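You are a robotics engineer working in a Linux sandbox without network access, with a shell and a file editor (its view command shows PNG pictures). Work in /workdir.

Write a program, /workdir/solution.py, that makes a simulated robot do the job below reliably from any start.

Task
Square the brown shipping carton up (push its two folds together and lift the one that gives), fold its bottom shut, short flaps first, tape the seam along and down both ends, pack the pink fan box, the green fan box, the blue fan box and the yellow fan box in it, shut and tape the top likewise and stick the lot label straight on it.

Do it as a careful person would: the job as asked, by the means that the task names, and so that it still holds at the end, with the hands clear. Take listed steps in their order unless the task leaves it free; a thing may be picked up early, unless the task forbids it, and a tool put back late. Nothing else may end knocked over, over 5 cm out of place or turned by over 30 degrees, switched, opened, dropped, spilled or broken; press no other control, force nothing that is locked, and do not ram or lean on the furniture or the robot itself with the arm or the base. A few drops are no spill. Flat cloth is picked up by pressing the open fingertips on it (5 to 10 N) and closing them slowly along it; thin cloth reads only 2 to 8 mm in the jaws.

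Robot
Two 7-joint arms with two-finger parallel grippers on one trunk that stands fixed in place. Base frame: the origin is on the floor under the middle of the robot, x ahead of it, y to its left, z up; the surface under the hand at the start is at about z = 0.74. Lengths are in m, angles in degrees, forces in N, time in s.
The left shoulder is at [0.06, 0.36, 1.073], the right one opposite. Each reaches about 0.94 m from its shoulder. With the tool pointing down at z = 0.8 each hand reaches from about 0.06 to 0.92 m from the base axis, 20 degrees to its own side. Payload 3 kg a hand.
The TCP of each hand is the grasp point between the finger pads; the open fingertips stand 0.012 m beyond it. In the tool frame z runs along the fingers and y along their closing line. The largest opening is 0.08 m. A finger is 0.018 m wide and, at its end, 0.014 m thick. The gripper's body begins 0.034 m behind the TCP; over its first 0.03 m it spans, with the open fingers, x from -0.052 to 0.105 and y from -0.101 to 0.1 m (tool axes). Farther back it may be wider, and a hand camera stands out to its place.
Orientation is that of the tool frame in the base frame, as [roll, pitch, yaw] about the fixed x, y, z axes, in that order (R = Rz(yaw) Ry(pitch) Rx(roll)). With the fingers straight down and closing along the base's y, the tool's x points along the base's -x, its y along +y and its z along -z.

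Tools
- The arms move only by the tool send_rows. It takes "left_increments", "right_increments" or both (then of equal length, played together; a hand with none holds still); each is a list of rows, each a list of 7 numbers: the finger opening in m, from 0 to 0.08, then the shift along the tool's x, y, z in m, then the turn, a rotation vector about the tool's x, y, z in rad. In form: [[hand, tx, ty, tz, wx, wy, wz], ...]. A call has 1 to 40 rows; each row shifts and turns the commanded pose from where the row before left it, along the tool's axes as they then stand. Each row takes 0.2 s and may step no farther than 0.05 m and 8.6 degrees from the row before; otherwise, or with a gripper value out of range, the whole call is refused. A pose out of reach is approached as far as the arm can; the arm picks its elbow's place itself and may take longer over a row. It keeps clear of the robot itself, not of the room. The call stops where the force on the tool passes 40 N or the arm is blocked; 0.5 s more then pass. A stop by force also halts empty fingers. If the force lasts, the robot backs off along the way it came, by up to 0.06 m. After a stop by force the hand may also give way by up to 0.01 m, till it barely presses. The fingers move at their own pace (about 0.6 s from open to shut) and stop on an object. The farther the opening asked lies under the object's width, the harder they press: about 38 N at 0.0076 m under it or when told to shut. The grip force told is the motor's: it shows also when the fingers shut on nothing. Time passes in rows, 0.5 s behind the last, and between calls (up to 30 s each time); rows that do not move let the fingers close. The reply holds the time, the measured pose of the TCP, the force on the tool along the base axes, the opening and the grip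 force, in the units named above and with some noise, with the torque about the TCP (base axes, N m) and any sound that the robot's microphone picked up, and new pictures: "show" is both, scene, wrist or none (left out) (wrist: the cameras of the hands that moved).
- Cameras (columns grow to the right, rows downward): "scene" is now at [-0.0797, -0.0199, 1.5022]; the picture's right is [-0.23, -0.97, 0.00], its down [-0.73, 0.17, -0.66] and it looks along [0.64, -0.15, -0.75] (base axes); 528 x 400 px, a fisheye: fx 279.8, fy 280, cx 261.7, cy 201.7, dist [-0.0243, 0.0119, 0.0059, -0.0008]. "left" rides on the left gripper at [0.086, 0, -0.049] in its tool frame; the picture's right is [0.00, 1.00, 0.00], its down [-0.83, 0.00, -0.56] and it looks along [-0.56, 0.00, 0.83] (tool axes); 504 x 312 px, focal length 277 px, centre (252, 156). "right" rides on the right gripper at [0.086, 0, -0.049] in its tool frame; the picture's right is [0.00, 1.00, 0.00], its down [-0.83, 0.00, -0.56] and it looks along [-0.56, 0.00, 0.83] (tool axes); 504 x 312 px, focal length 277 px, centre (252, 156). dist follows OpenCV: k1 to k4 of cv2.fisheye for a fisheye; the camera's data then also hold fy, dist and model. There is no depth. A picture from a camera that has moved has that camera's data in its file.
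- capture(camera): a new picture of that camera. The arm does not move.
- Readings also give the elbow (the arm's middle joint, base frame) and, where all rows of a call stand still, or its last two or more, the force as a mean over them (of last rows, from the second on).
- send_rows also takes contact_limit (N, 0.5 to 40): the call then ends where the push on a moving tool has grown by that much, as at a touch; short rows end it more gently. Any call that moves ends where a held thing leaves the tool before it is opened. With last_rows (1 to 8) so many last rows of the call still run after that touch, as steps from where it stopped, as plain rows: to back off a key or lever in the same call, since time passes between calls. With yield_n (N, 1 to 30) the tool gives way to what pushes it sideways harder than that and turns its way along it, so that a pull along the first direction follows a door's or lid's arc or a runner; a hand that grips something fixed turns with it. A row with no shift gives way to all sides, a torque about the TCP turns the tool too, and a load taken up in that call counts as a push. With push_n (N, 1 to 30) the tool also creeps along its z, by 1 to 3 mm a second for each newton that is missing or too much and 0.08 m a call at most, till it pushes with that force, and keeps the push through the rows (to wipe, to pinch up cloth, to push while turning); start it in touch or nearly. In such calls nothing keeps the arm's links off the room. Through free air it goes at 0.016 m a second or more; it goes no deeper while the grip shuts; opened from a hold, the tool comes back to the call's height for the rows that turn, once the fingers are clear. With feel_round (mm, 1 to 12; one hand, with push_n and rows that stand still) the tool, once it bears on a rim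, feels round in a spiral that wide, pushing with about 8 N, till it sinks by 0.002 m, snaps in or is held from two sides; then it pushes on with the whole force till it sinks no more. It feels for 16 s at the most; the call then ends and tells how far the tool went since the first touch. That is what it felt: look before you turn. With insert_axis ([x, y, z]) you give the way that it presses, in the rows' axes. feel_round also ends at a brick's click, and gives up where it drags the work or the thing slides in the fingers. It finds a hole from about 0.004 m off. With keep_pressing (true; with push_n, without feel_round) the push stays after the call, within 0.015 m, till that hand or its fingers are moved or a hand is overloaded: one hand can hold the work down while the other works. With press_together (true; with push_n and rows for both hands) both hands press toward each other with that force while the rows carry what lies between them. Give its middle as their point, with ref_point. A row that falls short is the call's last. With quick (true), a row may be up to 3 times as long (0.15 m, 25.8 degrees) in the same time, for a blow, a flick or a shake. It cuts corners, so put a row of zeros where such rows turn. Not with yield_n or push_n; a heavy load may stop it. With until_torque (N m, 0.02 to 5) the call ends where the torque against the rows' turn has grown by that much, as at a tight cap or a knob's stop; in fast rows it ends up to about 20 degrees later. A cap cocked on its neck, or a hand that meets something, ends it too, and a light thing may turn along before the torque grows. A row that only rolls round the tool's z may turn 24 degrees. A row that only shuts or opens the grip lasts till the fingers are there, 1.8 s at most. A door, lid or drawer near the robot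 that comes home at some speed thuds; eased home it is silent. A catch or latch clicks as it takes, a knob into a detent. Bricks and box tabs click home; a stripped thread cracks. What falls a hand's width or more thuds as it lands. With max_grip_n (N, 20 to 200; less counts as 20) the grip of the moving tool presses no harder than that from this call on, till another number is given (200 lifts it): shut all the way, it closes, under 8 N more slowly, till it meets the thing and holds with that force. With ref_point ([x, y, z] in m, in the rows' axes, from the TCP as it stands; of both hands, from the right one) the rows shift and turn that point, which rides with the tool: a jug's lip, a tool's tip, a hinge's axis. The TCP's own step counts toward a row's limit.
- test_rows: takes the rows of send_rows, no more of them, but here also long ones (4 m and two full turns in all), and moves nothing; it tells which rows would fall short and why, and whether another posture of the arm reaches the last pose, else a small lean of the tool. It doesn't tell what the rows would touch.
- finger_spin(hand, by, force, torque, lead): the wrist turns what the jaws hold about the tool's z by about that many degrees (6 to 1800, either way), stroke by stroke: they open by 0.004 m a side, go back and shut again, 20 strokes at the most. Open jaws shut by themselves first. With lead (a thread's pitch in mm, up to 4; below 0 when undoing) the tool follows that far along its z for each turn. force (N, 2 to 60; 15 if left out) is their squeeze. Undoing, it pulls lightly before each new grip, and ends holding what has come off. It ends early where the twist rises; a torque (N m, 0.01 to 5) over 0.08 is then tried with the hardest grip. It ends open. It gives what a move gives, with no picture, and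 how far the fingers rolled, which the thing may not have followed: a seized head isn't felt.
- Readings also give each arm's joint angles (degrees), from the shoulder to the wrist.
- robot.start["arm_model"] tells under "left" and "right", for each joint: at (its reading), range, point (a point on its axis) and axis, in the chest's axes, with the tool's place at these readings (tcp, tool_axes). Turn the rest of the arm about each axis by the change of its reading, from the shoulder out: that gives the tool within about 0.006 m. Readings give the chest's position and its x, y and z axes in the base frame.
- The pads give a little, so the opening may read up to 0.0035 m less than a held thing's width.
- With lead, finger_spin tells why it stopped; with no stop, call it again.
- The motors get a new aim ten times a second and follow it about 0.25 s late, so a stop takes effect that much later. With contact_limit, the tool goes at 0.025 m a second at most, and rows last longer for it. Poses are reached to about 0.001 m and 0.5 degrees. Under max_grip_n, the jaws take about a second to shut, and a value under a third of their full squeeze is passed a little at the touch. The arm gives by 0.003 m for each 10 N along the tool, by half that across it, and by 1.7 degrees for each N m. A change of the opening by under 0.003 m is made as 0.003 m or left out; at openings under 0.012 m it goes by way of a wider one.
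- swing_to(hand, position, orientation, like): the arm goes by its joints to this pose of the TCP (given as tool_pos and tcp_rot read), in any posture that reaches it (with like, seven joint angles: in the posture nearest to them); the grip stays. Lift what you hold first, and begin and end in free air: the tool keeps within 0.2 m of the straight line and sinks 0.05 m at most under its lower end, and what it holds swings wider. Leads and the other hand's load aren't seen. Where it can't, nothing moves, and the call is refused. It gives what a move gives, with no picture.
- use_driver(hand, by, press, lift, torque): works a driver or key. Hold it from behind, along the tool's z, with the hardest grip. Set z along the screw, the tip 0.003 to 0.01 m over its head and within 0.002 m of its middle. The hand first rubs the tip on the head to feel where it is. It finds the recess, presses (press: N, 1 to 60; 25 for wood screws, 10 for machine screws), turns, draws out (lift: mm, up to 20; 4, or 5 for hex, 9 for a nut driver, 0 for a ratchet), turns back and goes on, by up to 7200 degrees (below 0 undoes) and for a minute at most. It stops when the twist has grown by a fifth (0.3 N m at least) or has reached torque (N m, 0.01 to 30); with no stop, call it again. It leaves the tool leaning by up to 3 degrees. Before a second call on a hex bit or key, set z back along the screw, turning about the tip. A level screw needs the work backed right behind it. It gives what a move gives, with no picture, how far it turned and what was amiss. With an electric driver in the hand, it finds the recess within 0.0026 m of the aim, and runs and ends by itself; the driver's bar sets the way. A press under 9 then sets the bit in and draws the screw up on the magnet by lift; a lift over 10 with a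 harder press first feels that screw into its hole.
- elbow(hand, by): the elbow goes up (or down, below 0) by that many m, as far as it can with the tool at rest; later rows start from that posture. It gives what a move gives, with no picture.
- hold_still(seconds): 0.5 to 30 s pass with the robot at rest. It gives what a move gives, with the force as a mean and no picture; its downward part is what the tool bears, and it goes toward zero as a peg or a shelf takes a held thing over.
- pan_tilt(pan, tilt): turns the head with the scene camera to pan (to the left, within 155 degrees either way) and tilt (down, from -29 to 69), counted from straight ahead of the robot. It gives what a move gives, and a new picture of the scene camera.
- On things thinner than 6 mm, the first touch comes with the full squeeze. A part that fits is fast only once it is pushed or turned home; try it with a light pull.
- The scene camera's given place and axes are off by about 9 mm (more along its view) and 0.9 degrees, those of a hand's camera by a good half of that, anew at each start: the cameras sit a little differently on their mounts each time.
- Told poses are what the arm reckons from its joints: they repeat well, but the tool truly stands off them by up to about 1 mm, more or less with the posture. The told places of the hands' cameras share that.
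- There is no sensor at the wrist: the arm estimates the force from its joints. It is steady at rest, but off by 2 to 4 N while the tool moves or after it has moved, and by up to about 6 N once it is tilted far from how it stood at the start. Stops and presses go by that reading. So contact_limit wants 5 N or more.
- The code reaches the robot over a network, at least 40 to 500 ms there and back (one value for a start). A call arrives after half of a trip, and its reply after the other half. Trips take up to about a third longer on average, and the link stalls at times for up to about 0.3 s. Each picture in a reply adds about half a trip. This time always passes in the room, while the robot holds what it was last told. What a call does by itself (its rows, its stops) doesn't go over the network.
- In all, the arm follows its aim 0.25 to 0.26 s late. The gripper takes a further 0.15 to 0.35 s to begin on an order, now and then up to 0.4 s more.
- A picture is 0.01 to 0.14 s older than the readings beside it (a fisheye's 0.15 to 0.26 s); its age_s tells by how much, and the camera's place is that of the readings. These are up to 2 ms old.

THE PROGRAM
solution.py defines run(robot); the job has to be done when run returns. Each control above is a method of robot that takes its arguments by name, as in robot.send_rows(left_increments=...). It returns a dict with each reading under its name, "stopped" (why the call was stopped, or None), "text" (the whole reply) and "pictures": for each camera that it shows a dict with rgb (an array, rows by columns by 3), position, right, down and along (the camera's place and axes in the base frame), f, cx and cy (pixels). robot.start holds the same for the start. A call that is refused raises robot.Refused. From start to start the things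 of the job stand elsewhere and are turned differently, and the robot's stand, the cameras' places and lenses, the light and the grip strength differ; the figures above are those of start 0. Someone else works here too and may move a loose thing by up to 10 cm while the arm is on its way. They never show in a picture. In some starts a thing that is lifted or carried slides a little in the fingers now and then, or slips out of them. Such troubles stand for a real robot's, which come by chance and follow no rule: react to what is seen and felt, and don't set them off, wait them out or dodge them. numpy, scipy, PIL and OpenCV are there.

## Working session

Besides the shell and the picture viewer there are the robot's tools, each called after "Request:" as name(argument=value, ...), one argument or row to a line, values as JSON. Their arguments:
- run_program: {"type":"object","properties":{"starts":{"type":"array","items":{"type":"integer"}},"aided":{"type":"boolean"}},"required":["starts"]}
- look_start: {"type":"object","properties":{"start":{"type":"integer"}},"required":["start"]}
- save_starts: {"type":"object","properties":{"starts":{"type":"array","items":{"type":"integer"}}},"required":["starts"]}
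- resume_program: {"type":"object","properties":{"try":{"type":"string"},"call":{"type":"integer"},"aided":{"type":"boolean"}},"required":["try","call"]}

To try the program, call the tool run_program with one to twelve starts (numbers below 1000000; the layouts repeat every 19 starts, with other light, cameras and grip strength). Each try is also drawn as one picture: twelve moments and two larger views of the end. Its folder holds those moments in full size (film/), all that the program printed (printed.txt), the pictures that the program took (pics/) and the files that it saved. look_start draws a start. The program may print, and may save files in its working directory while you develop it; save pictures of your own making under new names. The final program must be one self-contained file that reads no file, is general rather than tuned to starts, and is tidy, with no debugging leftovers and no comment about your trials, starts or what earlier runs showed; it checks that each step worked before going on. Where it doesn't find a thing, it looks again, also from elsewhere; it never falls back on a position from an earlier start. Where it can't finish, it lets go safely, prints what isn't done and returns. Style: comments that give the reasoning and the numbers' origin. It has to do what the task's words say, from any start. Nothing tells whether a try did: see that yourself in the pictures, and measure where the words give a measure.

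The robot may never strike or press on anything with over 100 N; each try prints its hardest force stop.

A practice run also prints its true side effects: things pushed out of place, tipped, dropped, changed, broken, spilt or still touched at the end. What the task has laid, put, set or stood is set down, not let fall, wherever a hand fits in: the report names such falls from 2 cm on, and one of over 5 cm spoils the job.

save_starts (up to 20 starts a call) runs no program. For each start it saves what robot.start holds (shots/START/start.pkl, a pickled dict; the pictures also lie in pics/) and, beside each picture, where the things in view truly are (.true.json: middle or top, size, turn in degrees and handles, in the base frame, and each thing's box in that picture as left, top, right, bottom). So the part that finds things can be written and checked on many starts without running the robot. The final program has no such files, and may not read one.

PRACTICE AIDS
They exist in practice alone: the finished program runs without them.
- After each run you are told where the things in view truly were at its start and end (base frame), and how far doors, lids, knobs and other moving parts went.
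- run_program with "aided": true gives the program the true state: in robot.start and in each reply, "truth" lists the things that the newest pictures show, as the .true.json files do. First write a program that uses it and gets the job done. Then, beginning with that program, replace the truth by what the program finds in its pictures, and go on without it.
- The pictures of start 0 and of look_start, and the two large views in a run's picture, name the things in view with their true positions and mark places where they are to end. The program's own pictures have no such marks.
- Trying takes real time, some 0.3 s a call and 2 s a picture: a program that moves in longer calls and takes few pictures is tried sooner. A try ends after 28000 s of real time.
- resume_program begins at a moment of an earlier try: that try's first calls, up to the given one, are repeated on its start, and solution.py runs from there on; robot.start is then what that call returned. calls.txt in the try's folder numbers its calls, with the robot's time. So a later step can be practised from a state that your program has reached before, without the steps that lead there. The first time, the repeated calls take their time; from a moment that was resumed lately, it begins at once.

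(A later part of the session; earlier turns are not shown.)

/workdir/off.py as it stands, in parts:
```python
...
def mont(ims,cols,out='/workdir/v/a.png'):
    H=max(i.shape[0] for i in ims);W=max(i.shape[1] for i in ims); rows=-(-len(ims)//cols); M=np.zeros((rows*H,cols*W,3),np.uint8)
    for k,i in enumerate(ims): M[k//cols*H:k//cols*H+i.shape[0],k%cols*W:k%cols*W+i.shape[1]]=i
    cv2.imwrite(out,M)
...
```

View /workdir/runs/145_start1014/film.png

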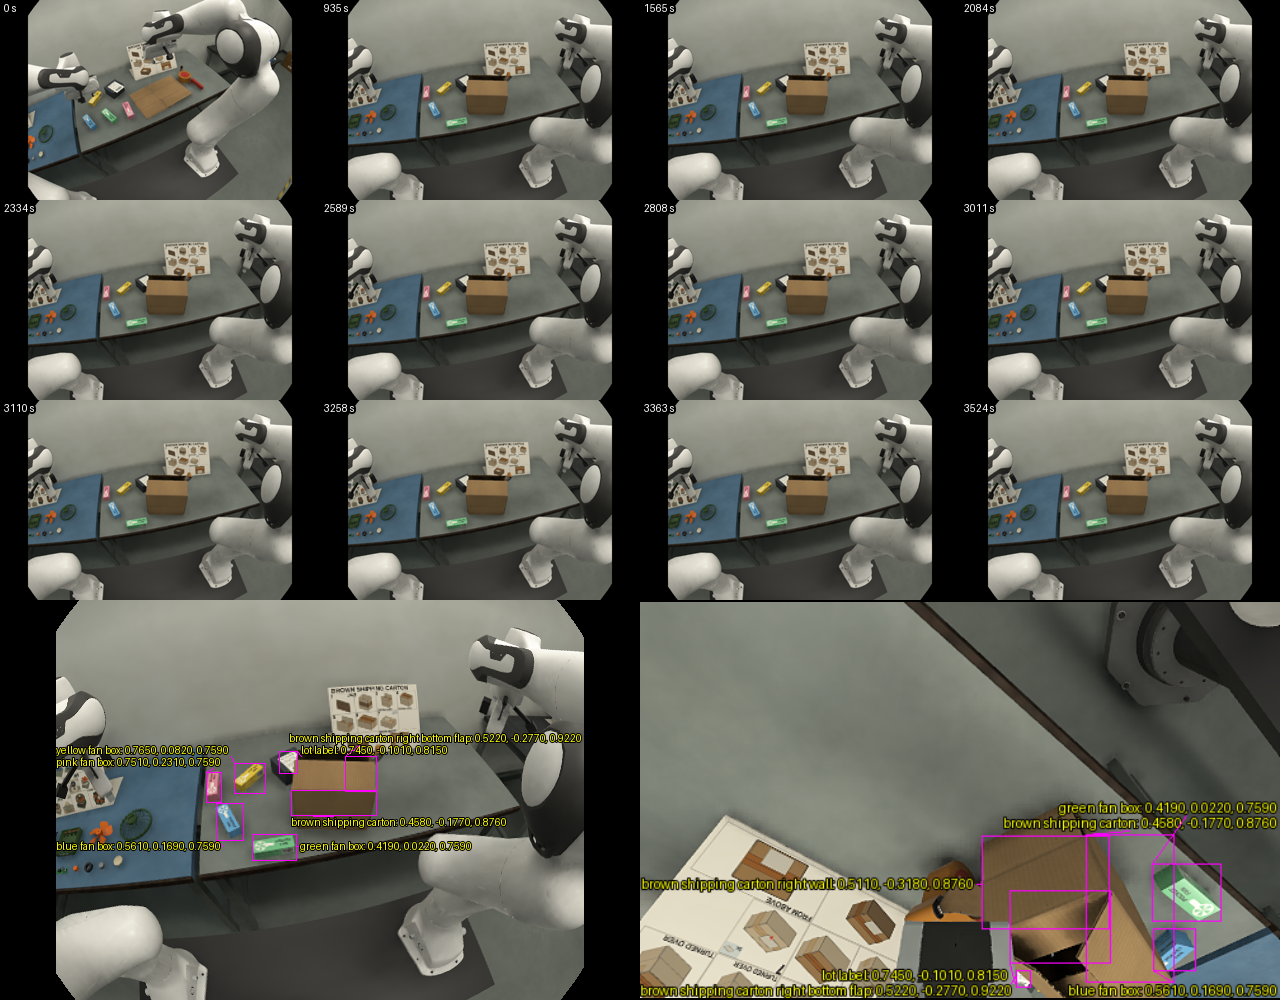

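View /workdir/v/a.png

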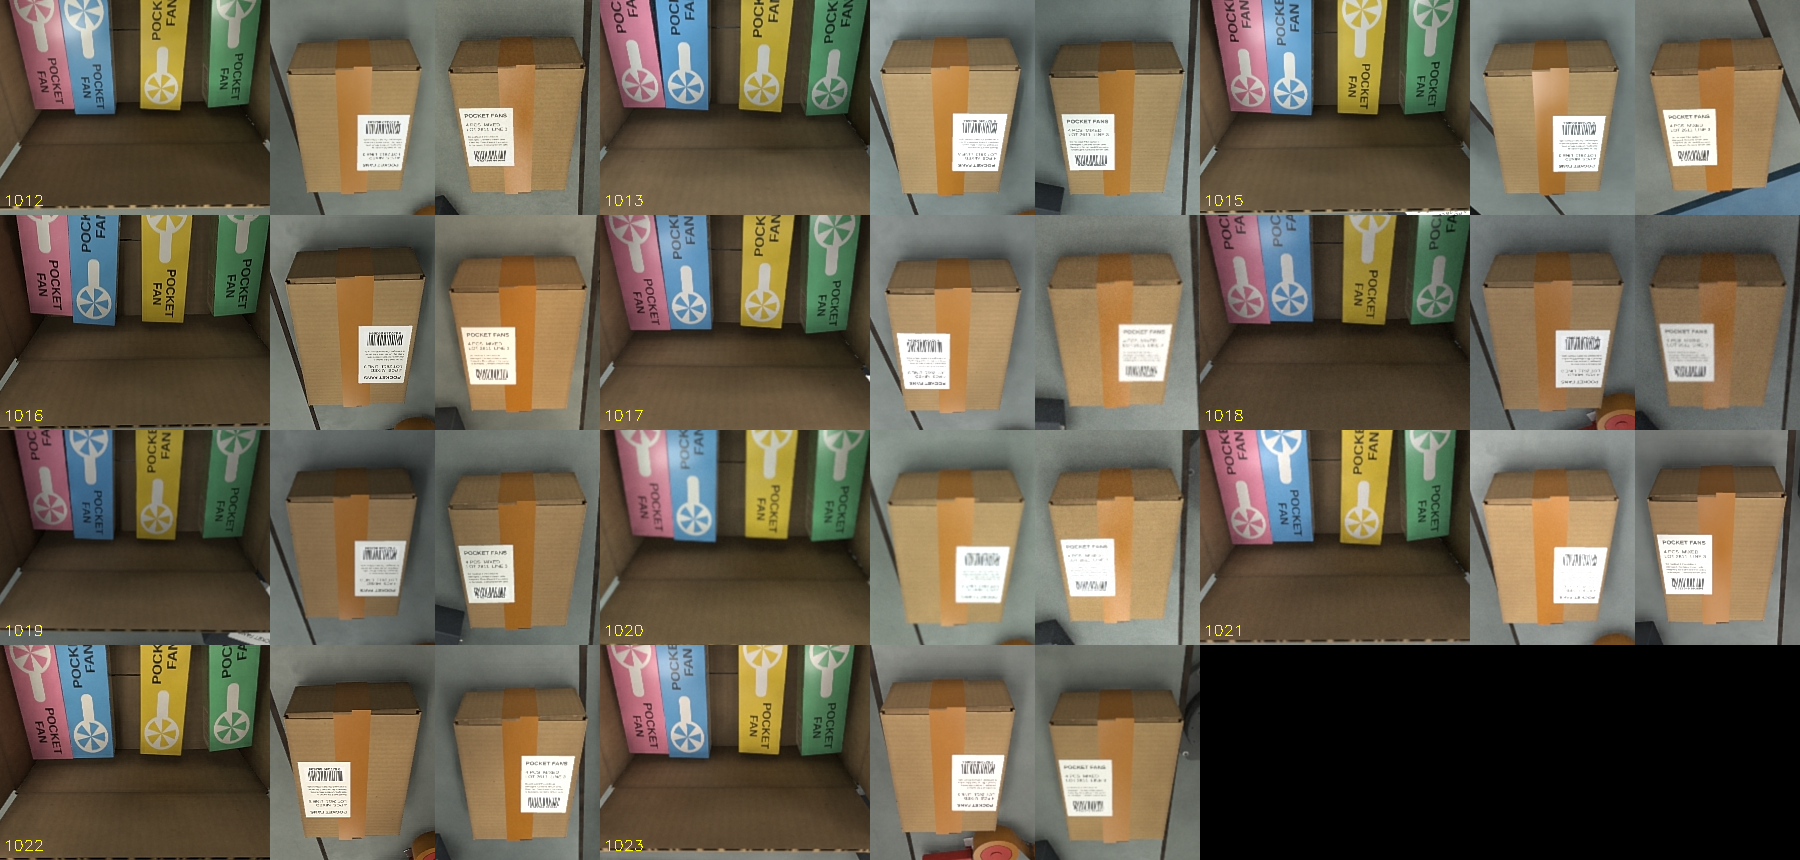

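```bash
cd /workdir; for d in runs/145_*; do echo "${d: -4} slips $(grep -c 'left the tool\|slipped out' $d/printed.txt) stopped $(grep -c '^Stopped' $d/printed.txt) $(cmp -s $d/solution.py solution.py && echo same-file)"; done; cat runs/145_*/printed.txt | grep -c 'left the tool\|slipped out'; grep -n "^import\|^from" solution.py; grep -n -i "\bopen(\|pickle\|imread\|imwrite\|truth\|debug\|print(\|np\.load\|np\.save" solution.py; python3 - <<'E'
from off import *
d='runs/145_start1014/pics/'; ims=[]
for n in '299_right 351_right 506_right 567_right 977_right 1737_right'.split():
    im=cv2.imread(d+n+'.png'); cv2.putText(im,n,(3,14),0,0.5,(0,255,255),1); ims.append(im)
mont(ims,3,'v/b.png')
E
```

```text
1012 slips 0 stopped 0 same-file
1013 slips 0 stopped 0 same-file
1014 slips 1 stopped 1 same-file
1015 slips 0 stopped 0 same-file
1016 slips 5 stopped 0 same-file
1017 slips 0 stopped 0 same-file
1018 slips 5 stopped 0 same-file
1019 slips 0 stopped 0 same-file
1020 slips 0 stopped 0 same-file
1021 slips 0 stopped 0 same-file
1022 slips 0 stopped 0 same-file
1023 slips 1 stopped 0 same-file
12
7:import contextlib
8:import itertools
9:import math
10:import re
11:from functools import partial
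12:from typing import NamedTuple
14:import cv2
15:import numpy as np
16:from scipy.optimize import least_squares
17:from scipy.spatial.transform import Rotation
2666:                print(f"Trying again because {trouble}.")
2686:            print(f"Stopped because {trouble}. Not done: " + "; ".join(name for name, _ in steps[i:]) + ".")
```

View /workdir/v/b.png

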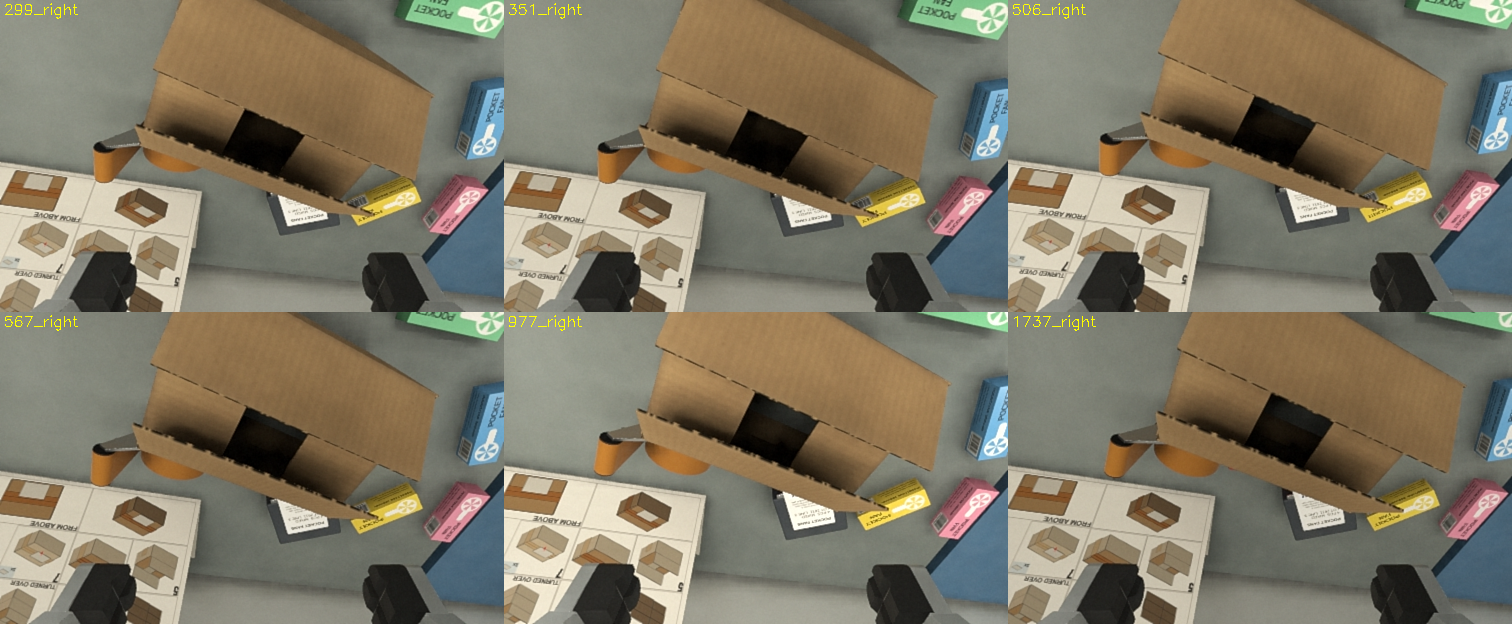

